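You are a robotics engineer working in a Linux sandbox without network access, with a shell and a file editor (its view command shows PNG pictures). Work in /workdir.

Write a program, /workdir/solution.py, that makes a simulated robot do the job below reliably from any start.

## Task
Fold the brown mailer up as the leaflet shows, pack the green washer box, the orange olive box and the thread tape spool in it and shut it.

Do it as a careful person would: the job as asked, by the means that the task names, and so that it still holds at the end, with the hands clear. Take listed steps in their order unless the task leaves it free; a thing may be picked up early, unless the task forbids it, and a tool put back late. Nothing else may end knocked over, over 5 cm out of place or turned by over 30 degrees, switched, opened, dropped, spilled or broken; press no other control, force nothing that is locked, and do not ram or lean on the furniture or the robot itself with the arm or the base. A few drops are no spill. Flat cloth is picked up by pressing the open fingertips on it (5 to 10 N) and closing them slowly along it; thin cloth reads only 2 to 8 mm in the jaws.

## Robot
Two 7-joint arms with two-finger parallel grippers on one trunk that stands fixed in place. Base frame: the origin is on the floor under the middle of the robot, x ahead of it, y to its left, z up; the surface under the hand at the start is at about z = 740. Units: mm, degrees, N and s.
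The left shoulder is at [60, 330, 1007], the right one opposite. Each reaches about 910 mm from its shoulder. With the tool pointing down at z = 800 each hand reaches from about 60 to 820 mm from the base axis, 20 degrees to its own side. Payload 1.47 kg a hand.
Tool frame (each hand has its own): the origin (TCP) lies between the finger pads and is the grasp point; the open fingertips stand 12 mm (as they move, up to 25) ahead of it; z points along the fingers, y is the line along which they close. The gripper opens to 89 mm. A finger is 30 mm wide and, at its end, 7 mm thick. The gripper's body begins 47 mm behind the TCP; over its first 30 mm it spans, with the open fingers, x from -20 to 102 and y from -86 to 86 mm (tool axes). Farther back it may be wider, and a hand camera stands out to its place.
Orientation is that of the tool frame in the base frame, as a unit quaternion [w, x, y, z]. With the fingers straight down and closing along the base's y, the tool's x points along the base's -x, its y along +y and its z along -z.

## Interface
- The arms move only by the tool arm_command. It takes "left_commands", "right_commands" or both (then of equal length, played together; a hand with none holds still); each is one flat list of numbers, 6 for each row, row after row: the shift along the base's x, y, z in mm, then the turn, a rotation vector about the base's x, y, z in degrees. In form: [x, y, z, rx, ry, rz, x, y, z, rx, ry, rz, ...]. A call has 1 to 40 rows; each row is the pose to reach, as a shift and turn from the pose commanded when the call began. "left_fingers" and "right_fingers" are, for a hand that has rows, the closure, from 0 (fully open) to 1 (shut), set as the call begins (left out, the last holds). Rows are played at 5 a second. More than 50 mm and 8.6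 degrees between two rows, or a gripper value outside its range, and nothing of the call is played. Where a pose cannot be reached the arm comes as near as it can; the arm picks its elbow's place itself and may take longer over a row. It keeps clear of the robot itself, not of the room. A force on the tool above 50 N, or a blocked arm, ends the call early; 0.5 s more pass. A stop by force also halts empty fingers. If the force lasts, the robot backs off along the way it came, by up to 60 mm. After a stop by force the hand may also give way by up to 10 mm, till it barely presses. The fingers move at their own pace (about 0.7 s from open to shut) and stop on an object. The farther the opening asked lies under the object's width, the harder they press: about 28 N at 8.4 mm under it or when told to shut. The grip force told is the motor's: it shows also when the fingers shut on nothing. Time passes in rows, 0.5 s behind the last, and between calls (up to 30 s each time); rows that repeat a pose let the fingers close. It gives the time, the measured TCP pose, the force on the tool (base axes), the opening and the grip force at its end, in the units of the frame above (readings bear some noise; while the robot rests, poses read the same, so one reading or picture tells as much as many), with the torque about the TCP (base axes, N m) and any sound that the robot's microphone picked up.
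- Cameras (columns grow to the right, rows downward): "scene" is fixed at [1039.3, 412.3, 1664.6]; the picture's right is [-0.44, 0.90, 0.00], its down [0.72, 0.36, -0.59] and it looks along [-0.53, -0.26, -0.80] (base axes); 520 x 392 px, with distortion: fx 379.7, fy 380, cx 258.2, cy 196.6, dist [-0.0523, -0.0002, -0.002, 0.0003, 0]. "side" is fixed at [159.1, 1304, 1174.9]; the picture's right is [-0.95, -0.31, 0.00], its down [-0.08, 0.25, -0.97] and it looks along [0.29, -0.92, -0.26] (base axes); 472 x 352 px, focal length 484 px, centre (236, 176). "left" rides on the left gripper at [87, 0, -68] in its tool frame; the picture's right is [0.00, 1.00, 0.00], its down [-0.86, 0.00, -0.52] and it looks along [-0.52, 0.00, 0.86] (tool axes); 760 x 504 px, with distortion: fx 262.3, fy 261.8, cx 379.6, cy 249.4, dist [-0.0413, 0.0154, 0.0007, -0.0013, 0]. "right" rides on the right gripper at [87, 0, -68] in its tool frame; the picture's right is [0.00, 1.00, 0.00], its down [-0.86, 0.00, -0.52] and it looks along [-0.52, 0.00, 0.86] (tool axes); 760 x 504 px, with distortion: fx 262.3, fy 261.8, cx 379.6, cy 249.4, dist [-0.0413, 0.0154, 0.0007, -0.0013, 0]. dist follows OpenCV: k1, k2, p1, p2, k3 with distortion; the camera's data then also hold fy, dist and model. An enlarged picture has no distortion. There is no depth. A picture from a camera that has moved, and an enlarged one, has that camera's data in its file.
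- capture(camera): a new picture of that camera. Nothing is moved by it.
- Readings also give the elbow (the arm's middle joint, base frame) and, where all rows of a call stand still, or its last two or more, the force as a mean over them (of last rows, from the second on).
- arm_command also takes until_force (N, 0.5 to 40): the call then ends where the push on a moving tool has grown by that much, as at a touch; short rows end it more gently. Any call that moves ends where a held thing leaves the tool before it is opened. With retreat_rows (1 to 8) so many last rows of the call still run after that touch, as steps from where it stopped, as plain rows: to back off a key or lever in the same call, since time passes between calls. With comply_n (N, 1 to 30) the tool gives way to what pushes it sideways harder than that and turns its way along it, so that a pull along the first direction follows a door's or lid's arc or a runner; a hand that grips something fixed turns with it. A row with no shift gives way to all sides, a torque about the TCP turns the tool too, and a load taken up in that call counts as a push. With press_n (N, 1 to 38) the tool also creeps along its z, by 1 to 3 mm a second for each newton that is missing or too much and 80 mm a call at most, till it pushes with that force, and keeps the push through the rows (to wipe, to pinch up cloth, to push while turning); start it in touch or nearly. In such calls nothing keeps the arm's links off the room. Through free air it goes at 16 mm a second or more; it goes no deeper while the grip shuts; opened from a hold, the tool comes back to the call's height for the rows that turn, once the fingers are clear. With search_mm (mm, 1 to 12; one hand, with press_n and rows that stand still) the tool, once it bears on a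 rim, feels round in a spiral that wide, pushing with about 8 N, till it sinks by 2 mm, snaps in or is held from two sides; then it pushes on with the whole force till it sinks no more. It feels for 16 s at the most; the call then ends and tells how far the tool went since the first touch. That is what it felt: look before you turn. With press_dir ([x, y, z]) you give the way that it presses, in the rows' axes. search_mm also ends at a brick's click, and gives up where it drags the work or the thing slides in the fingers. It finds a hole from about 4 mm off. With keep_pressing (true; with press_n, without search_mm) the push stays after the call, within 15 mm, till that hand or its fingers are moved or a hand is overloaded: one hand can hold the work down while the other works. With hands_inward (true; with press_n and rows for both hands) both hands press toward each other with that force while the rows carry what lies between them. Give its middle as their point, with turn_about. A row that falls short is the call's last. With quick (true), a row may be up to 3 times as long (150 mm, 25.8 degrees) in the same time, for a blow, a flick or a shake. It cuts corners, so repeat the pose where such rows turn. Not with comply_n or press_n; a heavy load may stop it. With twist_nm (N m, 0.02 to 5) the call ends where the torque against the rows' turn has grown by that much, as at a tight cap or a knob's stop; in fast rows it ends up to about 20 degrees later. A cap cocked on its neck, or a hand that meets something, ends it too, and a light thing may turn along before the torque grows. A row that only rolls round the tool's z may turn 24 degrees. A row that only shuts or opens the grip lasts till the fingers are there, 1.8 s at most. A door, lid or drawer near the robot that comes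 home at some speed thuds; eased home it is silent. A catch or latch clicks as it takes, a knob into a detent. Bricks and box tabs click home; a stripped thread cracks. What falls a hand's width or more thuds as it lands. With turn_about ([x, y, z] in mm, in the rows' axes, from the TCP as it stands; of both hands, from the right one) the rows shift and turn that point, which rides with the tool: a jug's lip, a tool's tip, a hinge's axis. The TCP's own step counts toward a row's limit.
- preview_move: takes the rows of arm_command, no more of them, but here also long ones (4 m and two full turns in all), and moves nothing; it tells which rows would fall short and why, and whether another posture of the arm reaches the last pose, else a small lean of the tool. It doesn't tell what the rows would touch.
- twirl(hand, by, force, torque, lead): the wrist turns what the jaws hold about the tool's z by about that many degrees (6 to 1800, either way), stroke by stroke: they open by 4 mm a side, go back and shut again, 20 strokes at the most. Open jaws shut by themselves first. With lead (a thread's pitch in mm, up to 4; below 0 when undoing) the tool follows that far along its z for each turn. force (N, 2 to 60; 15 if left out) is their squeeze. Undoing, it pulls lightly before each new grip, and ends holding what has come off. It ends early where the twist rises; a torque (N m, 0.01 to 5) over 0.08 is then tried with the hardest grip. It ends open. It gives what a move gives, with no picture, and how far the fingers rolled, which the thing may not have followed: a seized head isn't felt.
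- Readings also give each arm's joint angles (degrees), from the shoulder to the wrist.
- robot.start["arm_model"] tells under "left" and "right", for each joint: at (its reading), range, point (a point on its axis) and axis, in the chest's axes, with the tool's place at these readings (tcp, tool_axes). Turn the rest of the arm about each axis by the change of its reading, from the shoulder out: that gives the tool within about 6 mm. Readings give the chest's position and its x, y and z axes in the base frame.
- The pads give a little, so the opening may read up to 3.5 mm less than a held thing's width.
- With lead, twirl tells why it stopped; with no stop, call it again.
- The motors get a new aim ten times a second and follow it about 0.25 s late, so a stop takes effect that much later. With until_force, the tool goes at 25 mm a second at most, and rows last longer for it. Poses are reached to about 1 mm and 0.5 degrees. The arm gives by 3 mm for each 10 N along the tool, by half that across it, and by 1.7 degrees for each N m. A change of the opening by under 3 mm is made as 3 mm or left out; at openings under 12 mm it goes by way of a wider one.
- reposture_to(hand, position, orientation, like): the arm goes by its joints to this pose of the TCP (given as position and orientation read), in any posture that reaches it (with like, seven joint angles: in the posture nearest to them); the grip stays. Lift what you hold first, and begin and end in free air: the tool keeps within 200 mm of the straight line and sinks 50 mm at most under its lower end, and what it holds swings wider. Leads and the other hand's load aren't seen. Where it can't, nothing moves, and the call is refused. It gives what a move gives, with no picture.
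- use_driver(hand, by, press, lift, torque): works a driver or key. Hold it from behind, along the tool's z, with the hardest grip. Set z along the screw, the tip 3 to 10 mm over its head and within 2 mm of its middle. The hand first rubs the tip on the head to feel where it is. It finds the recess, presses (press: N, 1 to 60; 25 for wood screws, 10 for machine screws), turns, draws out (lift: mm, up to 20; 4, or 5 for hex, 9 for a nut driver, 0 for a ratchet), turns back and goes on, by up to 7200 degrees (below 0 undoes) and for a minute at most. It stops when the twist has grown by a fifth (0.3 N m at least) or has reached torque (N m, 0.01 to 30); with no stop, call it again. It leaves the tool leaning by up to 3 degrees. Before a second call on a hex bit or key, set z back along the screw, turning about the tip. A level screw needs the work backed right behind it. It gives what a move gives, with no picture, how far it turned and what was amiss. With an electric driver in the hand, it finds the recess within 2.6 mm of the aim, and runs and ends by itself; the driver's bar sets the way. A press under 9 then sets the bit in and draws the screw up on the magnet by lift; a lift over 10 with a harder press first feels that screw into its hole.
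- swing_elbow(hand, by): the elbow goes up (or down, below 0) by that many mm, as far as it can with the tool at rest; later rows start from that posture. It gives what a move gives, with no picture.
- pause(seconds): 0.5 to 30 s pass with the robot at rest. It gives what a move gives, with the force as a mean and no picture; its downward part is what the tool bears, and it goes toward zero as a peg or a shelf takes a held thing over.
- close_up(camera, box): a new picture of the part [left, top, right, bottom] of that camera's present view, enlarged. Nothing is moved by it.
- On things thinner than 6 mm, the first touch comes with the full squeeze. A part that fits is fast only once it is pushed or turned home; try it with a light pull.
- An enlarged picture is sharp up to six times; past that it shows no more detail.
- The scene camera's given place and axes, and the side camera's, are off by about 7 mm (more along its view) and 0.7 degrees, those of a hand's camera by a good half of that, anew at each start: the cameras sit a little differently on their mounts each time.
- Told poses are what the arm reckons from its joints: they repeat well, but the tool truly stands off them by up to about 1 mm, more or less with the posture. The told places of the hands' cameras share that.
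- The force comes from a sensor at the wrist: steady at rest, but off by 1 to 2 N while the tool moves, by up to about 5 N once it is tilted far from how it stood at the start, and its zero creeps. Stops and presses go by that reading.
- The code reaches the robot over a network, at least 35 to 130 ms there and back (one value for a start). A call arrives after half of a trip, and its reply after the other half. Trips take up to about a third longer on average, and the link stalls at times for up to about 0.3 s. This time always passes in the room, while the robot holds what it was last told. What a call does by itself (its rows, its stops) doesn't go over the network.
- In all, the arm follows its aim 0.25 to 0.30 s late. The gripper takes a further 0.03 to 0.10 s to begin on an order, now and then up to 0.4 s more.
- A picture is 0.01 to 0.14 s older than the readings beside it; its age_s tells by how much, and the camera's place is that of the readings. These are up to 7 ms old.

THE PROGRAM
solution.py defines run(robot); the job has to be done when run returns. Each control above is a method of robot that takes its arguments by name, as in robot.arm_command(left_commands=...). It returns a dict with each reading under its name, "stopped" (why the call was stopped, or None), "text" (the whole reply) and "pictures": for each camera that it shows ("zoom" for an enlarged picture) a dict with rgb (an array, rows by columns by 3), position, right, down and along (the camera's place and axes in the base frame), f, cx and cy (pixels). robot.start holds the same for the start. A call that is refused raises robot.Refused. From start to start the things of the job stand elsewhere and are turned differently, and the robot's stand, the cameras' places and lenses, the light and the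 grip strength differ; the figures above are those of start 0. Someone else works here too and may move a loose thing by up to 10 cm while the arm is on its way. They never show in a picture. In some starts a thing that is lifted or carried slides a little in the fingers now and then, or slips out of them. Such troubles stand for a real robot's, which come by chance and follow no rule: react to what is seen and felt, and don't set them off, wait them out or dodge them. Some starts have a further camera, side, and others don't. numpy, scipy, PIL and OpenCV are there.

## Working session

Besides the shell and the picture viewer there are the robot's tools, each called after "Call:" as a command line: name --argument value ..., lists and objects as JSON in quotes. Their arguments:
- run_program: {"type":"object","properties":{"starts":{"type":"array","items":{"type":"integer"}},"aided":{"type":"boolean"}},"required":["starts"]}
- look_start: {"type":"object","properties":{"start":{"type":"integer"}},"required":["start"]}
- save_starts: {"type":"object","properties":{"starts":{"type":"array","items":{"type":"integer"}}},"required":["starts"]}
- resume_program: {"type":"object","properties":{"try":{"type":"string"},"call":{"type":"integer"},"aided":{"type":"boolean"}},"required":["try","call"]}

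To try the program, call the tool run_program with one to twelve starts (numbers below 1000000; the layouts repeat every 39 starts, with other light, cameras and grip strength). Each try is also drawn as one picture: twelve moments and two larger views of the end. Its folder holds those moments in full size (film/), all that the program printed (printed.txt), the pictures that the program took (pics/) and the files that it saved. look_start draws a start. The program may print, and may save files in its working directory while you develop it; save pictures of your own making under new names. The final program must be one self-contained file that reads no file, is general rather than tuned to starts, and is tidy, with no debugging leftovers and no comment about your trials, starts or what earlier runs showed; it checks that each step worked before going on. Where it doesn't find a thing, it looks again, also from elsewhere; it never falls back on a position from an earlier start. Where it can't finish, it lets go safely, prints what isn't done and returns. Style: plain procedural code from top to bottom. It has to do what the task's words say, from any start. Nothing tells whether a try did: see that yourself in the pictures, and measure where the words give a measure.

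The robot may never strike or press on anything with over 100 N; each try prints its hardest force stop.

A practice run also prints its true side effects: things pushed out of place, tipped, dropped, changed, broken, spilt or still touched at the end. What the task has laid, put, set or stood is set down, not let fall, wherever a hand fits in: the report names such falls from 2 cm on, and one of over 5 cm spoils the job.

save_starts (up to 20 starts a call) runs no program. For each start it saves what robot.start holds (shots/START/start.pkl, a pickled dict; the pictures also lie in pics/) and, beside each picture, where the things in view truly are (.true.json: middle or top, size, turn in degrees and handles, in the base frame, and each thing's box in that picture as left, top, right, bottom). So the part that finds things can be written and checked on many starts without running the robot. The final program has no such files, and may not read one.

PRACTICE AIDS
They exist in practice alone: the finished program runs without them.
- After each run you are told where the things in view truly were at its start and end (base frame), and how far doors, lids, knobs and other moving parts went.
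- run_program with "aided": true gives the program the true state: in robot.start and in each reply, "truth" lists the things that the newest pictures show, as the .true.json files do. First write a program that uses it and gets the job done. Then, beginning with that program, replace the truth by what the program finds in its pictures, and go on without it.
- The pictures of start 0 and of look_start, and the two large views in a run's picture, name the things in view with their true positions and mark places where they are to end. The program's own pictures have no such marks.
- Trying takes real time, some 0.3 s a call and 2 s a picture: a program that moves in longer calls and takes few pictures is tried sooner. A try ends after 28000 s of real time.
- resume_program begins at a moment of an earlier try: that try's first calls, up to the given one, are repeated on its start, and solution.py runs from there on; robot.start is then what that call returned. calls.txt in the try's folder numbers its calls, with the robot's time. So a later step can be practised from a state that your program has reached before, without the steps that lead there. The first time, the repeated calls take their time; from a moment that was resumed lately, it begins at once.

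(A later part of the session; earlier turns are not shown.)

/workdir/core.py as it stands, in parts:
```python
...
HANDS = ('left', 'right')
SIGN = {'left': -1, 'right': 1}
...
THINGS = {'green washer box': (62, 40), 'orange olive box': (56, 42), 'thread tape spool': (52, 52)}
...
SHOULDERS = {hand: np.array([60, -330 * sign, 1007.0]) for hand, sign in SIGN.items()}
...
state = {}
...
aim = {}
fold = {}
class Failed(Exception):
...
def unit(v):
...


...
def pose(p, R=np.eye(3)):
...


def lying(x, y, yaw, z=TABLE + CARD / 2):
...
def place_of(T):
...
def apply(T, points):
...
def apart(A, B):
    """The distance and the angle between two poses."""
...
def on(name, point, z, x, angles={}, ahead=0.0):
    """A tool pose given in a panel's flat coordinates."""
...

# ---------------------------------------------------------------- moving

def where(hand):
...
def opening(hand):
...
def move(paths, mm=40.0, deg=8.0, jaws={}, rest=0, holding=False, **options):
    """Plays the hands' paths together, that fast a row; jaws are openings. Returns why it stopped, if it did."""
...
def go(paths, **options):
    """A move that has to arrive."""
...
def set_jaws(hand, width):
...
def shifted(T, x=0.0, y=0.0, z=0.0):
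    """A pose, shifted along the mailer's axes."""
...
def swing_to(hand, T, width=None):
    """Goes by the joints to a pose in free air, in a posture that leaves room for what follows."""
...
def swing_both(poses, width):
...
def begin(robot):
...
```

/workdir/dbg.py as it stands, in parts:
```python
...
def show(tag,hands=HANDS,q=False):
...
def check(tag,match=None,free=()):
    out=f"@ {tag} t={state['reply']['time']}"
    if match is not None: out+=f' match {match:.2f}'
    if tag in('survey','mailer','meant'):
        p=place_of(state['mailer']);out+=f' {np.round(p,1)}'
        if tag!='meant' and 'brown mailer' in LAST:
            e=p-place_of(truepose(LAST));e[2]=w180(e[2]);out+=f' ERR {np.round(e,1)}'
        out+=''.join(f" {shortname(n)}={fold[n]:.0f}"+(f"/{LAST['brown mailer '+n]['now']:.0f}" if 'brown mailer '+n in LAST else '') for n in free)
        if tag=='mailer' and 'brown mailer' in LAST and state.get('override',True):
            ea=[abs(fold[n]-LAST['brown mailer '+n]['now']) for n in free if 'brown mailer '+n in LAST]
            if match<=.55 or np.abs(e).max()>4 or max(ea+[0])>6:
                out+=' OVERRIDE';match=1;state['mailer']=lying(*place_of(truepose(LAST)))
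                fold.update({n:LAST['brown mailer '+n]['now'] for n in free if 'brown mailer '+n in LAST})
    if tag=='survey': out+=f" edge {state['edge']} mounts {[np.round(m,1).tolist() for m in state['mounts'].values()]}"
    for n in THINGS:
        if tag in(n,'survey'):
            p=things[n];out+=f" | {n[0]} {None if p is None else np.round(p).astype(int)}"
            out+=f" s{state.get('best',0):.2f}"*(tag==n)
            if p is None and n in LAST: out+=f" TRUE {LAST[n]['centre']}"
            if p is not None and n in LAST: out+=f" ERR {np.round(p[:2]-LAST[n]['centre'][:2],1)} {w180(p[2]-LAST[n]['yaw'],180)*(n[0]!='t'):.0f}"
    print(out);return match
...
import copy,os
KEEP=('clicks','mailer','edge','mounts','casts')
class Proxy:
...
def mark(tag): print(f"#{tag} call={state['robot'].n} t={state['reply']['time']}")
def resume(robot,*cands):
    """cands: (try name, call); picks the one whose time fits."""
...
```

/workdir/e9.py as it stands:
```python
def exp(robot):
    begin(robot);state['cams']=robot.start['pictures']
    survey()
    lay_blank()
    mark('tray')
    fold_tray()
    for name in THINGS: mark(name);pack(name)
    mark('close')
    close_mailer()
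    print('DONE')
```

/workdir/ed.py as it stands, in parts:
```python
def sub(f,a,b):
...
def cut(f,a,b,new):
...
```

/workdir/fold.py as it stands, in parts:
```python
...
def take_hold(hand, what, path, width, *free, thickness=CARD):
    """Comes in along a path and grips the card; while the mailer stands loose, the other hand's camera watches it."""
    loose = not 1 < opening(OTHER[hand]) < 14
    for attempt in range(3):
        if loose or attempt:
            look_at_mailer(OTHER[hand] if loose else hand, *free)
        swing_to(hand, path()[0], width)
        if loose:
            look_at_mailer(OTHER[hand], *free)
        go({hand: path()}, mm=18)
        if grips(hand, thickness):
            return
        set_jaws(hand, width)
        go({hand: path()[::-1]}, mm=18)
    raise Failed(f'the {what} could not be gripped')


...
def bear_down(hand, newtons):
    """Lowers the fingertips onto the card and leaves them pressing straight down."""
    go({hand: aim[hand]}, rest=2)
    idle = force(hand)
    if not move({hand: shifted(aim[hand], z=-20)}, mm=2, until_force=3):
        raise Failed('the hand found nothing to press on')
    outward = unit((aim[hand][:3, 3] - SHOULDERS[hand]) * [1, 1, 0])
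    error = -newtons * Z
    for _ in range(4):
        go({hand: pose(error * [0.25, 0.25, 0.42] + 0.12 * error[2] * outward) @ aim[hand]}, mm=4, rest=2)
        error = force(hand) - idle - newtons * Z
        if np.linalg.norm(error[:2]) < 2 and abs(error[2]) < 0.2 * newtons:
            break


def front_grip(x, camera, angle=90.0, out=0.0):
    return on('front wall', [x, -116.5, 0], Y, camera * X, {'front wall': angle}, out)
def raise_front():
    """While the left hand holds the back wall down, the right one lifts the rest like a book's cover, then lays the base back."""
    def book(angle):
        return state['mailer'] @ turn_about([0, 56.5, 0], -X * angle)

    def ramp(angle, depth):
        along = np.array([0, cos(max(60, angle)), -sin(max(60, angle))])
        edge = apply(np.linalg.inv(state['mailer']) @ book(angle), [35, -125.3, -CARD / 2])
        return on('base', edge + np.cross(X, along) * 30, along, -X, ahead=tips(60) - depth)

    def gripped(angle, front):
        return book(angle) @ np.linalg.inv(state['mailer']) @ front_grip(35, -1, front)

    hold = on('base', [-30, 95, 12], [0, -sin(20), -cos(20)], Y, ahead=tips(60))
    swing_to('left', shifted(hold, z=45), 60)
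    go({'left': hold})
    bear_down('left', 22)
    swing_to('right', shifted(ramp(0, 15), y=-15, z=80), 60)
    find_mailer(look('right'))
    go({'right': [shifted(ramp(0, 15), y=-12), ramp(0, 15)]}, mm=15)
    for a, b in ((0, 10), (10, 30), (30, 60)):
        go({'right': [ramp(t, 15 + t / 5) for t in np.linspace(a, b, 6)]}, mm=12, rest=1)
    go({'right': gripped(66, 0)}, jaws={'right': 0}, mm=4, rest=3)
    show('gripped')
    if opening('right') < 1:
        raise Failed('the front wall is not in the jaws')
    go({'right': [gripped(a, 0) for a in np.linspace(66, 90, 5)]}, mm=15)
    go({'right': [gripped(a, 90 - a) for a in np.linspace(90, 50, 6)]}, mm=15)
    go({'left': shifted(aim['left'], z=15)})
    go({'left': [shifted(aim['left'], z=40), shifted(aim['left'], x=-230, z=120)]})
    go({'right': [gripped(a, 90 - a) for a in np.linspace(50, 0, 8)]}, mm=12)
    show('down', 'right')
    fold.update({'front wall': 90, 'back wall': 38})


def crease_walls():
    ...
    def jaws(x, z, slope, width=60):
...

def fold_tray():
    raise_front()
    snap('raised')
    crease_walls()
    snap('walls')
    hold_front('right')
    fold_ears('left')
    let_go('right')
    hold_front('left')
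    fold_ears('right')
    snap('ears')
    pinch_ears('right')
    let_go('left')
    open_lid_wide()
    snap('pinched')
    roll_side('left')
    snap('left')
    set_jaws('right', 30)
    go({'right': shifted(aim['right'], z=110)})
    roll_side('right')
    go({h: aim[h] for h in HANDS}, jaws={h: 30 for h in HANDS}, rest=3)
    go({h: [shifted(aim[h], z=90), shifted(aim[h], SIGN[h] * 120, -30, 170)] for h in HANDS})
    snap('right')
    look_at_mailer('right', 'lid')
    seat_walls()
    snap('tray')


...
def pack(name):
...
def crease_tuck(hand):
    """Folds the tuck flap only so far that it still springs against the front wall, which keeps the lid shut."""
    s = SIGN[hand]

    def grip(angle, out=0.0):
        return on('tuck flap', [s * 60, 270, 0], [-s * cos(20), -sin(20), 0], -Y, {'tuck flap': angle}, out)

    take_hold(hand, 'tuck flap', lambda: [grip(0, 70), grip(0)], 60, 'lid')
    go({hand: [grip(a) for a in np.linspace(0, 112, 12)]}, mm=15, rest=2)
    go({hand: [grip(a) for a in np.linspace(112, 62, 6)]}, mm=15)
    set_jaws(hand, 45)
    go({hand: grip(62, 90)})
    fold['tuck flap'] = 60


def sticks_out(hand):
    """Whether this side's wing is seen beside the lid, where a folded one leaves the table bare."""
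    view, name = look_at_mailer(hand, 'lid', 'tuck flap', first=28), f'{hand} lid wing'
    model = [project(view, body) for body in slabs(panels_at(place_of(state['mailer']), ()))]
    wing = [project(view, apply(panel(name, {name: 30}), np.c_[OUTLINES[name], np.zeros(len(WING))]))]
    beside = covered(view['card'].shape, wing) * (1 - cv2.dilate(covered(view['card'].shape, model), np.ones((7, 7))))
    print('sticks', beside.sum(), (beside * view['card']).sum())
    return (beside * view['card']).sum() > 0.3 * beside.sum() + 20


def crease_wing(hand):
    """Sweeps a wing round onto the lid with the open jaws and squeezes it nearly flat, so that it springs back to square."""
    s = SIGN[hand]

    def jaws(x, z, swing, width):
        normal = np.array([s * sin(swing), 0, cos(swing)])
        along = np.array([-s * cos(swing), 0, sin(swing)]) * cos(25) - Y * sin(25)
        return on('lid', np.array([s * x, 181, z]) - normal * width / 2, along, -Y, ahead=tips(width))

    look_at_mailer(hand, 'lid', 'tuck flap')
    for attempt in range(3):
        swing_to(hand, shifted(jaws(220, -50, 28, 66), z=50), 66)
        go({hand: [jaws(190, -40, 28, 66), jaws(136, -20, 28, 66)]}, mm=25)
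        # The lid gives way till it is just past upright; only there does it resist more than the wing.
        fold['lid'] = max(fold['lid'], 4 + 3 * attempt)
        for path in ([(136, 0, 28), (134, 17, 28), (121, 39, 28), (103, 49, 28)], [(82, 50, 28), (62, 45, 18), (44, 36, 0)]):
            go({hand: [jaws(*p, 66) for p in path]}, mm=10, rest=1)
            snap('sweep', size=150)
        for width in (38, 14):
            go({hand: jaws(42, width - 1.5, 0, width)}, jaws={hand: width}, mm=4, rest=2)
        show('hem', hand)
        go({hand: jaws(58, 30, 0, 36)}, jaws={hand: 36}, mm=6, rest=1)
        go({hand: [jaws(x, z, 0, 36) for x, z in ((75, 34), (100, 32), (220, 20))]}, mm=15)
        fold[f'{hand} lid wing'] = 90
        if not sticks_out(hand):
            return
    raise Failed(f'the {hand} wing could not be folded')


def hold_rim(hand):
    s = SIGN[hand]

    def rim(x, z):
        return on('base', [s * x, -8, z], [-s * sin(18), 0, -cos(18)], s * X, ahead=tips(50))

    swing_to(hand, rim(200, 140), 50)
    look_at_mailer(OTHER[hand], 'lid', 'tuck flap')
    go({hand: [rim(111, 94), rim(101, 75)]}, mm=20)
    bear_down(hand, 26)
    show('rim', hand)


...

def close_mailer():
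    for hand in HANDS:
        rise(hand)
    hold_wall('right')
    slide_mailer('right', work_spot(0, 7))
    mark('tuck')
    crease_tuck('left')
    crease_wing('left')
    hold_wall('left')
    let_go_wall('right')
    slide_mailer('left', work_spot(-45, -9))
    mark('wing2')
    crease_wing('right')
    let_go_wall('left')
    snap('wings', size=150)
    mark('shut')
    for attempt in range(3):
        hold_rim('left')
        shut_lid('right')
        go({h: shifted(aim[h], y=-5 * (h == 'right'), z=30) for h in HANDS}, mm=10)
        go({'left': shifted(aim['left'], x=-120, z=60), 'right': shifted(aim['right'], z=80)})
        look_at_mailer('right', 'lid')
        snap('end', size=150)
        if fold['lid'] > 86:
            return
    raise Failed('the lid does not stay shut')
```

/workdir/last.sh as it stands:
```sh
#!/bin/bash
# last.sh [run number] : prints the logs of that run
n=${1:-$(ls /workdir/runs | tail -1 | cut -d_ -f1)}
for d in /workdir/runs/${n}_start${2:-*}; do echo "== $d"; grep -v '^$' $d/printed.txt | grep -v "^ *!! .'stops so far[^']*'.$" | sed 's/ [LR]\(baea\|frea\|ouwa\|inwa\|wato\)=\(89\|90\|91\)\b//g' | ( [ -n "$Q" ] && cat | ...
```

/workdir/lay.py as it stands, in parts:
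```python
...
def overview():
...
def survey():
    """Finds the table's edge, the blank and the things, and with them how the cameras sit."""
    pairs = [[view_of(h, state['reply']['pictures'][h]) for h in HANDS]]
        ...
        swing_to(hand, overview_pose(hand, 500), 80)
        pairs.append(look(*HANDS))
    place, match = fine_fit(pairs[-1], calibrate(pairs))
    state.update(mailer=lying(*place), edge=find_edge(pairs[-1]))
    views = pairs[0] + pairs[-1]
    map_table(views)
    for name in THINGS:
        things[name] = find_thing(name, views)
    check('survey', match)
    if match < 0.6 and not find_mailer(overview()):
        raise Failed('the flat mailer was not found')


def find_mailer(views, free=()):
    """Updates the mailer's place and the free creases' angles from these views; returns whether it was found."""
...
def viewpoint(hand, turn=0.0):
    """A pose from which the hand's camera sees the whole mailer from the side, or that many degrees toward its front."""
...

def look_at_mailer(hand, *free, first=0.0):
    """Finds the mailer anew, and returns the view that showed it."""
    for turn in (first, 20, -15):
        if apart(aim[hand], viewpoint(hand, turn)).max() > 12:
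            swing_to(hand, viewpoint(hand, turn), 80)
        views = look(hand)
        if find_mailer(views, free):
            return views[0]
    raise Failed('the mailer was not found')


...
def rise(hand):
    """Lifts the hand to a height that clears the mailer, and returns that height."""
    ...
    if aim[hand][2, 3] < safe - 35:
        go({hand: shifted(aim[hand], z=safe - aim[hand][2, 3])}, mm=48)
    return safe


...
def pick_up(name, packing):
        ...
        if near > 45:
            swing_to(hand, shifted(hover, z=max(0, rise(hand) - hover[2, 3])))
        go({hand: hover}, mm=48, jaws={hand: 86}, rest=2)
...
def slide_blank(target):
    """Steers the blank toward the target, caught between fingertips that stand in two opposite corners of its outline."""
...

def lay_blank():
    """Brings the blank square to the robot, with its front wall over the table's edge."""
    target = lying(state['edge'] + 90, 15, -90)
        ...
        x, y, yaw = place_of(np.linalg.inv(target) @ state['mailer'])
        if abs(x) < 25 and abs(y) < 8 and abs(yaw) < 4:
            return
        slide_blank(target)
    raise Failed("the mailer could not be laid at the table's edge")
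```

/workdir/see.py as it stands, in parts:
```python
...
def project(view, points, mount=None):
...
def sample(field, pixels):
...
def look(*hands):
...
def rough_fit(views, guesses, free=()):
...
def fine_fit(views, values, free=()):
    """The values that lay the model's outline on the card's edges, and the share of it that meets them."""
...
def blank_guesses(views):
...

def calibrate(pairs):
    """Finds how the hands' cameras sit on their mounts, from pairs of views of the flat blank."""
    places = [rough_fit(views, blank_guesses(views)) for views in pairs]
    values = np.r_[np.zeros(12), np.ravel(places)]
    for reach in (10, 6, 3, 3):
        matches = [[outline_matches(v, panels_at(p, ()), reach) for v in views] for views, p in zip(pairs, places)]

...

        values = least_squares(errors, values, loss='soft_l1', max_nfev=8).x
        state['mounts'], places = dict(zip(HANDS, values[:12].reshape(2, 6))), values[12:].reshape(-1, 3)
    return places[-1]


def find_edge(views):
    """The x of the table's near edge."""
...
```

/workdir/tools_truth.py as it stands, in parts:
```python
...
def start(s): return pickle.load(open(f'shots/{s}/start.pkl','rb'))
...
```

```bash
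cd /workdir && for s in 16 7 0 28 20 2 12; do echo "== $s"; grep -hE '^@ (survey|green|orange|thread)' runs/039_start$s/printed.txt | sed 's/  */ /g; s/.*mounts[^|]*//; s/@ [a-z ]* t=//; s/\[ /[/g; s/ ERR[^|]*//g' | tr '\n' ';' | cut -c1-700; echo; done
```

```text
== 16
| g [501 381 118]| o [656 262 -4]| t [536 -313 90];382.9 | g [501 379 -62] s0.82;417.5 | o [654 258 176] s0.71;429.2 | o [655 259 -2] s0.70;468.7 | t [534 -312 34] s0.80;

== 7
| g [809 296 94]| o [703 384 68]| t [640 -370 20];25.6 | g [810 294 96] s0.69;45.0 | g [591 399 98] s0.69;446.0 | g [592 399 96] s0.83;479.2 | o [700 380 72] s0.65;516.0 | t [637 -368 22] s0.82;533.2 | t [640 -375 146] s0.84;541.4 | t [638 -374 38] s0.83;

== 0
| g [501 473 44]| o [632 449 206]| t [476 -311 140];22.0 | t [476 -311 100] s0.85;36.9 | t [531 -337 50] s0.88;417.1 | g [502 472 46] s0.82;448.8 | o [633 450 24] s0.73;469.5 | o [460 313 54] s1.05;478.1 | o [460 313 54] s0.66;513.1 | t [530 -336 26] s0.81;

== 28
| g [325 441 78]| o [501 413 114]| t [586 -235 138];21.6 | o [501 412 114] s0.79;37.6 | o [567 460 114] s0.77;42.0 | t [585 -237 114] s0.84;58.1 | t [600 -299 30] s0.83;493.5 | g [327 438 78] s0.82;528.5 | o [566 459 114] s0.69;567.2 | t [602 -299 140] s0.76;

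== 20
| g [396 120 96]| o [622 245 142]| t [436 -470 18];24.8 | o [624 243 -38] s0.57;34.5 | o [656 282 -38] s0.65;39.5 | g [398 117 96] s0.59;55.9 | g [486 326 96] s0.64;452.4 | g [486 327 96] s0.82;486.2 | o [656 281 142] s0.43;524.2 | t [435 -471 110] s0.73;

== 2
| g [543 476 20]| o [461 319 100]| t [493 -217 120];22.4 | o [465 319 100] s0.77;37.3 | o [531 370 100] s0.80;41.1 | t [491 -211 168] s0.86;56.5 | t [537 -313 150] s0.87;420.3 | g [548 471 200] s0.78;450.1 | o [530 366 100] s0.69;488.2 | t [538 -312 22] s0.82;499.5 | t [578 -268 152] s0.71;504.3 | t [578 -269 150] s0.80;

== 12
| g [443 305 -70]| o [663 277 74]| t [506 -292 128];23.4 | g [442 305 112] s0.66;38.1 | g [536 341 112] s0.66;42.0 | t [503 -291 48] s0.88;56.5 | t [534 -320 16] s0.88;61.0 | o [662 275 72] s0.75;75.8 | o [687 357 72] s0.79;463.7 | g [536 341 112] s0.81;493.5 | o [686 358 252] s0.69;531.1 | t [535 -322 16] s0.84;
```

```bash
cd /workdir && cat ed.py && cat > p1.py <<'E'
from ed import *
# reach
sub('core.py','''# ---------------------------------------------------------------- moving
''','''def within_reach(hand, T):
    """The pose, drawn toward the shoulder if the arm would have to stretch for it."""
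    wrist = apply(T, -247 * Z) - SHOULDERS[hand]
    excess = np.linalg.norm(wrist[:2]) - 76 - np.sqrt(610 ** 2 - wrist[2] ** 2)
    return pose(-max(0, excess) * unit(wrist * [1, 1, 0])) @ T


# ---------------------------------------------------------------- moving
''')
sub('lay.py',"go({hand: shifted(aim[hand], z=safe - aim[hand][2, 3])}, mm=48)","go({hand: within_reach(hand, shifted(aim[hand], z=safe - aim[hand][2, 3]))}, mm=48)")
sub('lay.py',"swing_to(hand, shifted(hover, z=max(0, rise(hand) - hover[2, 3])))","swing_to(hand, within_reach(hand, shifted(hover, z=max(0, rise(hand) - hover[2, 3]))))")
# calibration with more pairs
cut('see.py','def calibrate(pairs):','    values = np.r_[np.zeros(12), np.ravel(places)]\n','''def calibrate():
    """Finds how the hands' cameras sit on their mounts from all pairs of views of the flat blank, and where it lay last."""
    pairs, places = zip(*state['pairs'])
    values = np.r_[state['mounts']['left'], state['mounts']['right'], np.ravel(places)]
''')
E
sed -n 1,30p ed.py
```

```text
def sub(f,a,b):
    s=open(f).read();assert s.count(a)==1,(f,a,s.count(a));open(f,'w').write(s.replace(a,b))
def cut(f,a,b,new):
    s=open(f).read();i=s.index(a);j=s.index(b,i) if b else len(s);open(f,'w').write(s[:i]+new+s[j:])
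def sub(f,a,b):
    s=open(f).read();assert s.count(a)==1,(f,a,s.count(a));open(f,'w').write(s.replace(a,b))
def cut(f,a,b,new):
    s=open(f).read();i=s.index(a);j=s.index(b,i) if b else len(s);open(f,'w').write(s[:i]+new+s[j:])
```

```bash
cd /workdir && cat >> p1.py <<'E'
cut('see.py','    values = np.r_[np.zeros(12), np.ravel(places)]\n','    for reach in (10, 6, 3, 3):','')
sub('see.py','''values[12:].reshape(-1, 3)
    return places[-1]''','''values[12:].reshape(-1, 3)
    state.update(pairs=list(zip(pairs, places)), mailer=lying(*places[-1]))''')
cut('lay.py',"    place, match = fine_fit(pairs[-1], calibrate(pairs))","    views = pairs[0]",'''    state.update(pairs=[(views, rough_fit(views, blank_guesses(views))) for views in pairs], edge=None)
    calibrate()
    state['edge'] = find_edge(pairs[-1])
''')
sub('lay.py',", edge=None)",")")
sub('lay.py',"state.update(pairs=[(views, rough_fit(views, blank_guesses(views))) for views in pairs])","state['pairs'] = [(views, rough_fit(views, blank_guesses(views))) for views in pairs]")
sub('lay.py','''    check('survey', match)
    if match < 0.6 and not find_mailer(overview()):''','''    check('survey')
    if not find_mailer(pairs[-1]) and not find_mailer(overview()):''')
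sub('lay.py','''        if abs(x) < 25 and abs(y) < 8 and abs(yaw) < 4:
            return
        slide_blank(target)
''','''        if abs(x) > 25 or abs(y) > 8 or abs(yaw) > 4:
            slide_blank(target)
        elif lies_still():
            return
''')
sub('lay.py','''def lay_blank():
''','''def lies_still():
    """Looks at the blank from both sides, which also tells the cameras' mounts better; returns whether it lies where it did."""
    before = state['mailer']
    swing_both({h: viewpoint(h) for h in HANDS}, 80)
    views = look(*HANDS)
    if not find_mailer(views):
        return False
    state['pairs'].append((views, place_of(state['mailer'])))
    calibrate()
    check('calibrated')
    return (apart(before, state['mailer']) < [8, 3]).all()


def lay_blank():
''')
# bear down keeps pressing
sub('fold.py','''        if np.linalg.norm(error[:2]) < 2 and abs(error[2]) < 0.2 * newtons:
            break
''','''        if np.linalg.norm(error[:2]) < 2 and abs(error[2]) < 0.2 * newtons:
            break
    show('nulled', hand)
    go({hand: aim[hand]}, rest=1, press_n=newtons, press_dir=[0, 0, -1], keep_pressing=True)
''')
# wings
cut('fold.py','def sticks_out(hand):','def crease_wing','''def sticks_out(hand):
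    """Whether this side's wing is seen from above beside the mailer, where a folded one leaves the table bare."""
    above = on('base', [SIGN[hand] * 82, -10, 280], -Z, -Y)
    go({hand: shifted(aim[hand], z=130)}, mm=48)
    swing_to(hand, above, 80)
    view, = look(hand)
    beside = np.dstack([*np.meshgrid(SIGN[hand] * np.arange(99, 135.0), np.arange(-10, 75.0)), np.full((85, 36), 135)])
    share = np.nanmean(sample(view['card'], project(view, apply(state['mailer'], beside))))
    show(f'sticks {share:.3f}', hand)
    return share > 0.04


''')
sub('fold.py',"    look_at_mailer(hand, 'lid', 'tuck flap')\n    for attempt in range(3):\n","    for attempt in range(3):\n        look_at_mailer(hand, 'lid')\n")
sub('fold.py',"(44, 36, 0)]","(48, 37, 3), (42, 32, 0)]")
cut('fold.py',"        for width in (38, 14):","def hold_rim",'''        set_jaws(hand, 38)
        if opening(hand) < 42:
            go({hand: jaws(42, 12.5, 0, 14)}, jaws={hand: 14}, mm=3, rest=2)
        show('hem', hand)
        squeezed = opening(hand) < 18
        width = 36 if squeezed else 80
        go({hand: jaws(58, width / 2 + 12, 0, width)}, jaws={hand: width}, mm=6, rest=1)
        go({hand: [jaws(x, width / 2 + z, 0, width) for x, z in ((75, 16), (100, 14), (220, 2))]}, mm=15)
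        fold[f'{hand} lid wing'] = 90
        if not sticks_out(hand) and squeezed:
            return
        fold[f'{hand} lid wing'] = 45
    raise Failed(f'the {hand} wing could not be folded')


''')
sub('fold.py',"fold['tuck flap'] = 60","fold['tuck flap'] = 57")
sub('fold.py',"if fold['lid'] > 86:","if fold['lid'] > 80:")
sub('lay.py','''def look_at_mailer(hand, *free, first=0.0):
    """Finds the mailer anew, and returns the view that showed it."""
    for turn in (first, 20, -15):''','''def look_at_mailer(hand, *free):
    for turn in (0, 20, -15):''')
sub('lay.py','''        views = look(hand)
        if find_mailer(views, free):
            return views[0]
''','''        if find_mailer(look(hand), free):
            return
''')
sub('dbg.py',"if tag in('survey','mailer','meant'):","if tag in('survey','mailer','meant','calibrated'):")
sub('dbg.py',"if tag=='survey': out+=","if tag in('survey','calibrated'): out+=")
sub('dbg.py',"state.get('override',True)","state.get('override',False)")
E
python3 p1.py && ./mk.sh core.py see.py lay.py fold.py dbg.py e9.py && export OMP_NUM_THREADS=1 && time python3 fake.py 7 -q -c --close_mailer --lies_still --raise_front 2>&1 | cut -c1-220 | tail -70
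```

```text
@ meant t=59.9 [522.  15. -90.]
@ mailer t=64.7 match 1.00 [523.   15.6 -89.7]
@ mailer t=71.9 match 1.00 [523.7  14.6 -89.3]
@ calibrated t=71.9 [523.7  14.8 -89.5] edge 432.0 mounts [[0.8, 1.4, 2.1, 0.1, -0.0, -0.2], [-1.4, -0.7, 2.0, 0.1, 0.0, -0.3]]
#tray call=46 t=71.9
@ mailer t=87.9 match 0.85 [522.4  17.2 -89.6]
@ mailer t=126.5 match 1.00 [488.4 -20.2 -82.2] bawa=38
@ mailer t=159.6 match 1.00 [488.3  -0.8 -90. ] frwa=72 bawa=62 li=-7
  ## swing_to<take_hold<hold_front right big swing [ 24 -19   0 151  -9  37 -59] -> [ 39   4   0 128  -3  45 131]
@ mailer t=167.4 match 1.00 [488.6  -1.5 -89.9] frwa=72 bawa=62 li=-8
@ mailer t=171.4 match 1.00 [488.6  -2.3 -90. ] bawa=62
@ mailer t=205.3 match 0.98 [488.2  -3.3 -89.4] frwa=91 bawa=62 li=-8
@ mailer t=209.3 match 0.98 [487.9  -4.3 -88.9] frwa=91 bawa=62 li=-9
@ mailer t=213.3 match 0.98 [487.7  -5.2 -88.4] bawa=61
  ## swing_to<take_hold<pinch_ears right big swing [  4   3   0 132  37  56  70] -> [  31   -5    0  147  -54   18 -101]
  ## swing_to<open_lid_wide<fold_tray left big swing [ 21 -10   0 138   0  52 112] -> [  28  -15    0  135   -2   35 -147]
@ mailer t=350.6 match 0.98 [487.9  -7.8 -88.1] li=-12
#green washer box call=180 t=363.7
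@ green washer box t=374.1 | g [589 398 100] s1.04
@ mailer t=385.5 match 1.00 [488.2 -10.4 -87.7] li=-11
#orange olive box call=200 t=396.3
@ orange olive box t=402.6 | o [701 382  72] s0.95
@ mailer t=410.2 match 1.00 [488.5 -13.1 -87.3] li=-11
#thread tape spool call=217 t=420.6
  ## swing_to<pack left big swing [  42   16    0   89  -11   86 -134] -> [ 15 -11   0 127  11  61 103]
  ## swing_to<pick_up<pack right big swing [ 11  -8   0 124  11  63  94] -> [ -4  21   0  82   0  77 -90]
@ thread tape spool t=438.8 | t [ 640 -371    6] s0.92
@ mailer t=448.0 match 0.99 [488.5 -12.6 -87.4] li=-11
#close call=235 t=458.6
@ mailer t=459.8 match 1.00 [488.6 -12.1 -87.5] li=-11
@ mailer t=463.9 match 1.00 [488.7 -11.6 -87.6] li=-11
  ## slide_mailer<close_mailer right row knuckle-|right front ear:0
  ## slide_mailer<close_mailer right row knuckle-|right outer wall:0
  ## slide_mailer<close_mailer right row knuckle-|right wall top:0
  ## slide_mailer<close_mailer right row knuckle+|right inner wall:2
  ## slide_mailer<close_mailer right row knuckle-|right inner wall:3
#tuck call=243 t=469.7
  ## crease_tuck<close_mailer left row knuckle+|tuck flap:1
@ mailer t=493.9 match 1.00 [488.4   0.3 -83.2] li=-11
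  ## crease_wing<close_mailer left row body|left lid wing:0
  ## crease_wing<close_mailer left row knuckle-|left lid wing:0
  ## crease_wing<close_mailer left row knuckle+|lid:1
  ## crease_wing<close_mailer left row knuckle+|left lid wing:1
  ## swing_to<sticks_out<crease_wing left big swing [-17   1   0 127  65  81  48] -> [  31    0    0  108    0   72 -142]
  ## swing_to<take_hold<hold_wall left swing finger-|tuck flap:15
  ## slide_mailer<close_mailer left row knuckle+|left front ear:0
  ## slide_mailer<close_mailer left row knuckle+|left outer wall:0
  ## slide_mailer<close_mailer left row knuckle+|left wall top:0
  ## slide_mailer<close_mailer left row knuckle+|left inner wall:1
  ## slide_mailer<close_mailer left row plug|left lid wing:2
  ## slide_mailer<close_mailer left row body|left lid wing:1
  ## slide_mailer<close_mailer left row knuckle+|left lid wing:3
#wing2 call=274 t=536.3
  ## swing_to<look_at_mailer<crease_wing right big swing [  21  -17    0  155  -15   21 -153] -> [  8 -18   0 134  11  62 102]
@ mailer t=546.0 match 1.00 [488.  -46.5 -98.5] li=4
  ## crease_wing<close_mailer right row body|right lid wing:0
  ## crease_wing<close_mailer right row knuckle+|right lid wing:0
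  ## crease_wing<close_mailer right row knuckle-|lid:1
  ## crease_wing<close_mailer right row knuckle-|right lid wing:1
  ## swing_to<sticks_out<crease_wing right big swing [-24   1   0 126  62  85  46] -> [  27   -5    0  113    0   72 -145]
#shut call=292 t=577.2
  ## swing_to<hold_rim<close_mailer left big swing [  27  -12    0  150  -18   22 -146] -> [ 14   6   0 123  23  52  81]
  ## swing_to<look_at_mailer<hold_rim right big swing [  27   -5    0  113    0   72 -145] -> [  8 -17   0 133  11  62 101]
@ mailer t=594.1 match 1.00 [488.2 -49.3 -98.1] li=4 tufl=58
  ## part<shut_lid<close_mailer right row knuckle-|tuck flap:3
  ## part<shut_lid<close_mailer right row knuckle+|tuck flap:2
  ## part<shut_lid<close_mailer right row body|tuck flap:0
@ mailer t=631.2 match 0.98 [488.6 -52.  -97.9] li=84
DONE
time 631 calls 279 pictures 35
real	1m12.015s
user	1m11.186s
sys	0m0.788s
```

```bash
cd /workdir && cat > p2.py <<'E'
from ed import *
sub('fold.py','''    show(f'sticks {share:.3f}', hand)
''','''    show(f'sticks {share:.3f}', hand)
    go({hand: shifted(above, x=SIGN[hand] * 110)}, mm=48)
''')
sub('fold.py','''then lays the base back."""
''','''then lays the base back.

    Returns whether it worked."""
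''')
sub('fold.py','''    hold = on('base', [-30, 95, 12]''','''    laid, hold = state['mailer'], on('base', [-30, 95, 12]''')
cut('fold.py',"    find_mailer(look('right'))\n    go({'right': [shifted(ramp","    go({'right': [gripped(a, 0) for a",'''    if not find_mailer(look('right')) or (apart(laid, state['mailer']) > [12, 4]).any():
        return False
    go({'right': [shifted(ramp(0, 15), y=-12), ramp(0, 15)]}, mm=15)
    for a, b in ((0, 10), (10, 30), (30, 60)):
        go({'right': [ramp(t, 15 + t / 5) for t in np.linspace(a, b, 6)]}, mm=12, rest=1)
    go({'right': gripped(66, 0)}, jaws={'right': 0}, mm=4, rest=3)
    show('gripped')
    if opening('right') < 1:
        go({'right': [ramp(t, 15) for t in np.linspace(60, 0, 9)] + [shifted(ramp(0, 15), y=-25)]}, jaws={'right': 60}, mm=15)
        return False
''')
sub('fold.py',"    fold.update({'front wall': 90, 'back wall': 38})\n","    fold.update({'front wall': 90, 'back wall': 38})\n    return True\n")
sub('fold.py','''def fold_tray():
    raise_front()
''','''def fold_tray():
    for attempt in range(3):
        lay_blank()
        mark('raise')
        if raise_front():
            break
        for hand in HANDS:
            rise(hand)
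    else:
        raise Failed('the front wall could not be raised')
''')
sub('fold.py','def close_mailer():','def crease_flaps():')
sub('fold.py','''    mark('shut')
''','''

def shut_mailer():
    mark('shut')
''')
open('e9.py','w').write('''def exp(robot):
    begin(robot);state['cams']=robot.start['pictures']
    survey()
    fold_tray()
    for name in THINGS: mark(name);pack(name)
    mark('close')
    crease_flaps()
    shut_mailer()
    print('DONE')
''')
open('e10.py','w').write('''def exp(robot):
    name,call=resume(robot,('039_start16',314),('039_start12',300))
    if call==300: crease_flaps()
    shut_mailer()
    print('DONE')
''')
sub('dbg.py',"KEEP=('clicks',","KEEP=('clicks',")
E
python3 p2.py && ./mk.sh core.py see.py lay.py fold.py dbg.py e10.py && echo ok
```

```text
ok
```

Call:
resume_program --try "039_start12" --call 300 --aided true

```text
start 12: the program ran to its end; ended at 721 s after 93 calls; force stops 0; side effects: none; picture: runs/040_start12/film.png
truly, at the start (base frame, mm): brown mailer middle [640.0, -28.0, 741.0], turned 121.0 degrees; green washer box middle [444.0, 304.0, 748.0], turned 111.0 degrees; brown mailer inside top [637.0, -30.0, 743.0], turned 121.0 degrees; orange olive box middle [662.0, 274.0, 748.0], turned -108.0 degrees; thread tape spool middle [502.0, -292.0, 748.0], turned 83.0 degrees; brown mailer right inner wall middle [537.0, 147.0, 741.0], turned to 0.0 degrees (shut 90.0, open 0.0); brown mailer right wall top middle [556.0, 115.0, 741.0], turned to 0.0 degrees (shut 90.0, open 0.0); brown mailer tuck flap middle [411.0, -163.0, 741.0], turned to -0.0 degrees (shut 90.0, open 0.0); brown mailer lid middle [485.0, -119.0, 741.0], turned to -0.0 degrees (shut 90.0, open 0.0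); brown mailer right outer wall middle [575.0, 83.0, 741.0], turned to -0.0 degrees (shut 90.0, open 0.0); brown mailer left lid wing middle [540.0, -212.0, 741.0], turned to 0.0 degrees (shut 90.0, open 0.0); brown mailer right front ear middle [659.0, 117.0, 741.0], turned to -0.0 degrees (shut 90.0, open 0.0); brown mailer right lid wing middle [430.0, -27.0, 741.0], turned to 0.0 degrees (shut 90.0, open 0.0); brown mailer right back ear middle [504.0, 26.0, 741.0], turned to 0.0 degrees (shut 90.0, open 0.0); brown mailer back wall middle [562.0, -74.0, 741.0], turned to -0.0 degrees (shut 90.0, open 0.0); brown mailer left back ear middle [621.0, -172.0, 741.0], turned to 0.0 degrees (shut 90.0, open 0.0)
truly, at the end (base frame, mm): brown mailer middle [437.0, -14.0, 741.0], turned -92.0 degrees; green washer box middle [464.0, -23.0, 751.0], turned -92.0 degrees; brown mailer inside top [441.0, -14.0, 743.0], turned -92.0 degrees; orange olive box middle [426.0, 33.0, 751.0], turned 178.0 degrees; thread tape spool middle [418.0, -34.0, 751.0], turned 171.0 degrees; brown mailer left wall top middle [440.0, 76.0, 811.0], turned to 88.0 degrees (shut 90.0, open 0.0); brown mailer left outer wall middle [441.0, 79.0, 776.0], turned to 89.6 degrees (shut 90.0, open 0.0); brown mailer right wall top middle [433.0, -104.0, 811.0], turned to 89.2 degrees (shut 90.0, open 0.0); brown mailer left lid wing middle [442.0, 68.0, 783.0], turned to 89.2 degrees (shut 90.0, open 0.0); brown mailer left front ear middle [409.0, 77.0, 775.0], turned to 89.5 degrees (shut 90.0, open 0.0); brown mailer left inner wall middle [440.0, 72.0, 777.0], turned to 91.4 degrees (shut 90.0, open 0.0); brown mailer left back ear middle [471.0, 75.0, 774.0], turned to 89.5 degrees (shut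 90.0, open 0.0); brown mailer right lid wing middle [435.0, -96.0, 783.0], turned to 89.2 degrees (shut 90.0, open 0.0); brown mailer right outer wall middle [433.0, -108.0, 776.0], turned to 89.6 degrees (shut 90.0, open 0.0); brown mailer right inner wall middle [434.0, -100.0, 777.0], turned to 90.2 degrees (shut 90.0, open 0.0); brown mailer right front ear middle [402.0, -103.0, 775.0], turned to 89.5 degrees (shut 90.0, open 0.0)
truly, parts that move: brown mailer right inner wall turns from 90 (shut) to 0 (open) degrees: 0 at the start, 0 to 106.9 on the way, 90.2 at the end; brown mailer right wall top turns from 90 (shut) to 0 (open) degrees: 0 at the start, 0 to 99.6 on the way, 89.2 at the end; brown mailer tuck flap turns from 90 (shut) to 0 (open) degrees: -0 at the start, -0 to 112.2 on the way, 88.4 at the end; brown mailer lid turns from 90 (shut) to 0 (open) degrees: -0 at the start, -17.7 to 91.2 on the way, 91.2 at the end; brown mailer right outer wall turns from 90 (shut) to 0 (open) degrees: -0 at the start, -0 to 90.4 on the way, 89.6 at the end; brown mailer left lid wing turns from 90 (shut) to 0 (open) degrees: 0 at the start, 0 to 166.1 on the way, 89.2 at the end; brown mailer right front ear turns from 90 (shut) to 0 (open) degrees: -0 at the start, -1.6 to 156 on the way, 89.5 at the end; brown mailer right lid wing turns from 90 (shut) to 0 (open) degrees: 0 at the start, -1 to 168.2 on the way, 89.2 at the end
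```

```bash
cd /workdir && W=260 ./last.sh 040 12
```

```text
== /workdir/runs/040_start12
resumed 039_start12 300 [441.1 2.6 -87.7]
@ mailer t=553.3 match 0.89 [441.5 2.9 -87.7] ERR [0.7 2. 0.4] li=-18/-16
@ mailer t=557.1 match 0.89 [441.4 2.7 -87.7] ERR [0.8 1.8 0.5] li=-18/-16
grip t=562.1 | r tip [89.8 -14.7 27.6] err [-0.3 0.3 -0.4] 0.3d F [-0.2 0.4 0.3] op 9.6
#tuck call=308 t=563.1
grip t=570.3 | l tip [-35.9 97.5 198.4] err [0.3 -0.5 -0.1] 0.3d F [-0.9 0.4 -1.] op 2.9
@ mailer t=586.3 match 0.86 [436.2 1.7 -86.7] ERR [1.5 1.7 1.3] li=-18/-17
sweep ANG frwa=90 Lliwi=72 li=2 ([433.0, 0.0, 742.0], -87.0, 0)
sweep ANG frwa=90 Lliwi=134 li=-9 tufl=58 ([435.0, 0.0, 742.0], -88.0, 0)
hem t=601.7 | l tip [-41.2 47.4 123.6] err [0.8 0.3 -0.4] 0.1d F [0.5 1.2 -0.8] op 14.4
sticks 0.000 t=613.8 | l tip [-82.4 -9.9 264.1] err [-0.4 0.1 -0.5] 0.2d F [-0.4 0.4 0.3] op 80.3
grip t=623.1 | l tip [-89.8 -14.8 27.1] err [0.1 0.3 -0.9] 0.6d F [-0.6 -0.7 0.5] op 9.6
#wing2 call=342 t=628.0
@ mailer t=635.2 match 0.92 [438.2 -10.8 -91.7] ERR [1.4 3.3 0.5] li=-6/-6
sweep ANG frwa=90 Lliwi=87 Rliwi=78 ([436.0, -14.0, 742.0], -93.0, 0)
sweep ANG frwa=90 Lliwi=87 li=-13 Rliwi=126 tufl=57 ([438.0, -14.0, 742.0], -92.0, 0)
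 !! ['stopped in row 3 (right hand): the held thing left the tool; the commanded pose is now the measured one']
hem t=651.0 | r tip [41. 48.3 123.8] err [-1. 1.1 -0.2] 0.2d F [-2.6 2.7 0.1] op 14.1
sticks 0.000 t=663.0 | r tip [82.2 -9.5 264.7] err [0.1 0.5 0.1] 0.1d F [-0.4 0.5 0.2] op 80.3
wings ANG frwa=90 Lliwi=86 Lwato=88 li=-6 Rliwi=88 tufl=57 ([437.0, -14.0, 741.0], -92.0, 0)
#shut call=365 t=667.7
@ mailer t=680.6 match 0.93 [439. -10.1 -91.8] ERR [2. 3.9 0.5] li=-5/-6 tufl=56/57
nulled t=691.2 | l tip [-101.1 -7.8 65.5] err [2.7 5.3 14.9] 1.4d F [-0.6 -0.9 24.7] op 52.5
rim t=692.2 | l tip [-101.2 -7.8 65.5] err [0. 0. 0.] 0.0d F [-0.7 -1.6 26.4] op 52.8
tucked t=708.9 | l tip [-101.4 -7.7 65.2] err [-0.2 0.1 -0.3] 0.3d F [-0.9 -1.3 26.2] op 52.5 | r tip [41.4 -33.3 88.1] err [-0.6 -1.1 0.6] 0.2d F [-2. -1.3 2.] op 39.0
tucked ANG frwa=90 Lliwi=89 Lwato=88 li=69 Rliwi=89 tufl=106 ([437.0, -14.0, 741.0], -92.0, 0)
shut t=712.7 | l tip [-101.5 -7.6 65.2] err [-0.3 0.2 -0.3] 0.3d F [-1.3 -1.6 26.1] op 52.5 | r tip [41.9 -43.4 57.7] err [-0. 0.2 1.] 0.3d F [-0.7 1.1 2.6] op 62.4
 !! ['stopped in row 4 (left hand): the held thing left the tool; the commanded pose is now the measured one']
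@ mailer t=721.1 match 0.97 [438.8 -10.5 -91.5] ERR [1.8 3.5 0.7] li=84
end ANG Lliwi=89 Lwato=88 Rliwi=89 ([437.0, -14.0, 741.0], -92.0, 0)
DONE
```

Call:
resume_program --try "039_start16" --call 314 --aided true

```text
start 16: the program ran to its end; ended at 668 s after 28 calls; force stops 0; side effects: none; picture: runs/041_start16/film.png
truly, at the start (base frame, mm): brown mailer middle [484.0, 11.0, 741.0], turned -81.0 degrees; green washer box middle [501.0, 378.0, 748.0], turned 117.0 degrees; brown mailer inside top [488.0, 11.0, 743.0], turned -81.0 degrees; orange olive box middle [654.0, 259.0, 748.0], turned 175.0 degrees; thread tape spool middle [534.0, -312.0, 748.0], turned 70.0 degrees; brown mailer right front ear middle [414.0, -118.0, 741.0], turned to -0.0 degrees (shut 90.0, open 0.0); brown mailer front wall middle [394.0, -4.0, 741.0], turned to 0.0 degrees (shut 90.0, open 0.0); brown mailer right outer wall middle [505.0, -116.0, 741.0], turned to -0.0 degrees (shut 90.0, open 0.0); brown mailer left inner wall middle [451.0, 211.0, 741.0], turned to 0.0 degrees (shut 90.0, open 0.0); brown mailer left wall top middle [457.0, 174.0, 741.0], turned to 0.0 degrees (shut 90.0, open 0.0); brown mailer right wall top middle [511.0, -153.0, 741.0], turned to 0.0 degrees (shut 90.0, open 0.0); brown mailer left outer wall middle [463.0, 137.0, 741.0], turned to -0.0 degrees (shut 90.0, open 0.0); brown mailer left front ear middle [376.0, 109.0, 741.0], turned to -0.0 degrees (shut 90.0, open 0.0); brown mailer right inner wall middle [517.0, -190.0, 741.0], turned to 0.0 degrees (shut 90.0, open 0.0); brown mailer left back ear middle [553.0, 139.0, 741.0], turned to 0.0 degrees (shut 90.0, open 0.0); brown mailer right back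 ear middle [591.0, -88.0, 741.0], turned to 0.0 degrees (shut 90.0, open 0.0)
truly, at the end (base frame, mm): brown mailer middle [415.0, 0.0, 741.0], turned -90.0 degrees; green washer box middle [444.0, -12.0, 751.0], turned -90.0 degrees; brown mailer inside top [419.0, 0.0, 743.0], turned -90.0 degrees; orange olive box middle [402.0, 44.0, 751.0], turned 0.0 degrees; thread tape spool middle [398.0, -24.0, 751.0], turned 158.0 degrees; brown mailer left wall top middle [415.0, 90.0, 811.0], turned to 88.2 degrees (shut 90.0, open 0.0); brown mailer left outer wall middle [415.0, 93.0, 776.0], turned to 89.6 degrees (shut 90.0, open 0.0); brown mailer left lid wing middle [416.0, 82.0, 784.0], turned to 89.1 degrees (shut 90.0, open 0.0); brown mailer left front ear middle [383.0, 90.0, 775.0], turned to 89.5 degrees (shut 90.0, open 0.0); brown mailer left inner wall middle [415.0, 86.0, 777.0], turned to 91.2 degrees (shut 90.0, open 0.0); brown mailer right wall top middle [415.0, -91.0, 811.0], turned to 89.0 degrees (shut 90.0, open 0.0); brown mailer left back ear middle [446.0, 90.0, 774.0], turned to 89.5 degrees (shut 90.0, open 0.0); brown mailer right lid wing middle [416.0, -83.0, 784.0], turned to 89.1 degrees (shut 90.0, open 0.0); brown mailer right outer wall middle [415.0, -94.0, 776.0], turned to 89.6 degrees (shut 90.0, open 0.0); brown mailer right inner wall middle [415.0, -87.0, 777.0], turned to 90.4 degrees (shut 90.0, open 0.0); brown mailer right front ear middle [383.0, -91.0, 775.0], turned to 89.5 degrees (shut 90.0, open 0.0)
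truly, parts that move: brown mailer right front ear turns from 90 (shut) to 0 (open) degrees: -0 at the start, -1.4 to 156.1 on the way, 89.5 at the end; brown mailer front wall turns from 90 (shut) to 0 (open) degrees: 0 at the start, -0.3 to 136.1 on the way, 89.2 at the end; brown mailer right outer wall turns from 90 (shut) to 0 (open) degrees: -0 at the start, -0 to 90.4 on the way, 89.6 at the end; brown mailer left inner wall turns from 90 (shut) to 0 (open) degrees: 0 at the start, 0 to 110.2 on the way, 91.2 at the end; brown mailer left wall top turns from 90 (shut) to 0 (open) degrees: 0 at the start, 0 to 98.3 on the way, 88.2 at the end; brown mailer right wall top turns from 90 (shut) to 0 (open) degrees: 0 at the start, 0 to 99.4 on the way, 89 at the end; brown mailer left outer wall turns from 90 (shut) to 0 (open) degrees: -0 at the start, -0 to 90.4 on the way, 89.6 at the end; brown mailer left front ear turns from 90 (shut) to 0 (open) degrees: -0 at the start, -1.4 to 155.3 on the way, 89.5 at the end
```

```bash
cd /workdir && W=260 ./last.sh 041 16
```

```text
== /workdir/runs/041_start16
resumed 039_start16 314 [415.3 0.1 -89.7]
#shut call=314 t=616.1
@ mailer t=624.7 match 0.99 [415. 0.1 -89.6] ERR [-0. 0.1 0.4] li=-3/-4 tufl=55/57
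nulled t=636.4 | l tip [-100.7 -8.1 66.6] err [2.5 5.4 14.4] 1.1d F [-0.3 -1.9 25.7] op 51.6
rim t=637.4 | l tip [-100.7 -8.1 66.6] err [0. 0. 0.] 0.0d F [-0.3 -1.7 25.7] op 51.6
tucked t=654.7 | l tip [-100.9 -8. 66.3] err [-0.2 0. -0.3] 0.3d F [-0.4 -1.8 25.2] op 51.6 | r tip [42. -32.5 88.] err [0.1 -0.1 0.3] 0.2d F [-0.2 -1.1 2.8] op 41.5
tucked ANG frwa=90 Lliwi=89 Lwato=88 li=66 Rliwi=89 tufl=107 ([415.0, 0.0, 741.0], -90.0, 0)
shut t=658.5 | l tip [-100.8 -8. 66.3] err [-0.1 0. -0.3] 0.3d F [-0.3 -1.8 25.2] op 51.6 | r tip [41.9 -43.6 57.3] err [-0.2 -0.1 0.6] 0.3d F [0.3 -0.5 2.6] op 62.4
 !! ['stopped in row 4 (left hand): the held thing left the tool; the commanded pose is now the measured one']
@ mailer t=667.6 match 0.99 [414.7 -0. -89.8] ERR [-0.3 0.3 0.2] li=96
end ANG Lliwi=89 Lwato=88 Rliwi=89 ([415.0, 0.0, 741.0], -90.0, 0)
DONE
```

```bash
cd /workdir && cat > p3.py <<'E'
from ed import *
sub('fold.py',"[(82, 50, 28), (62, 45, 18), (48, 37, 3), (42, 32, 0)]","[(82, 49, 28), (62, 42, 18), (48, 31, 3), (41, 25, 0)]")
open('job.py','w').write('''

# ---------------------------------------------------------------- the job

def let_all_go():
    """Sets down whatever the hands hold, opens them and draws them back."""
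    for hand in HANDS:
        if state['reply'][hand + '_finger_force'] > 5 and opening(hand) > 1:
            move({hand: pose(-120 * Z) @ aim[hand]}, mm=4, until_force=4)
        move({hand: aim[hand]}, jaws={hand: opening(hand) + 20}, rest=3)
    for hand in HANDS:
        move({hand: aim[hand] @ pose(-100 * Z)}, mm=5, until_force=15)


def run(robot):
    begin(robot)
    to_do = ['folding the mailer up'] + [f'packing the {name}' for name in THINGS] + ['shutting the mailer']
    try:
        survey()
        fold_tray()
        to_do.pop(0)
        for name in THINGS:
            pack(name)
            to_do.pop(0)
        crease_flaps()
        shut_mailer()
        print('The mailer is folded, packed and shut.')
    except (Failed, robot.Refused) as trouble:
        print(f"Stopped: {trouble}. Not done: {', '.join(to_do)}.")
        let_all_go()
''')
E
python3 p3.py && ./mk.sh core.py see.py lay.py fold.py dbg.py e9.py && cp core.py see.py lay.py fold.py dbg.py job.py bak/
```

```text
(no output)
```

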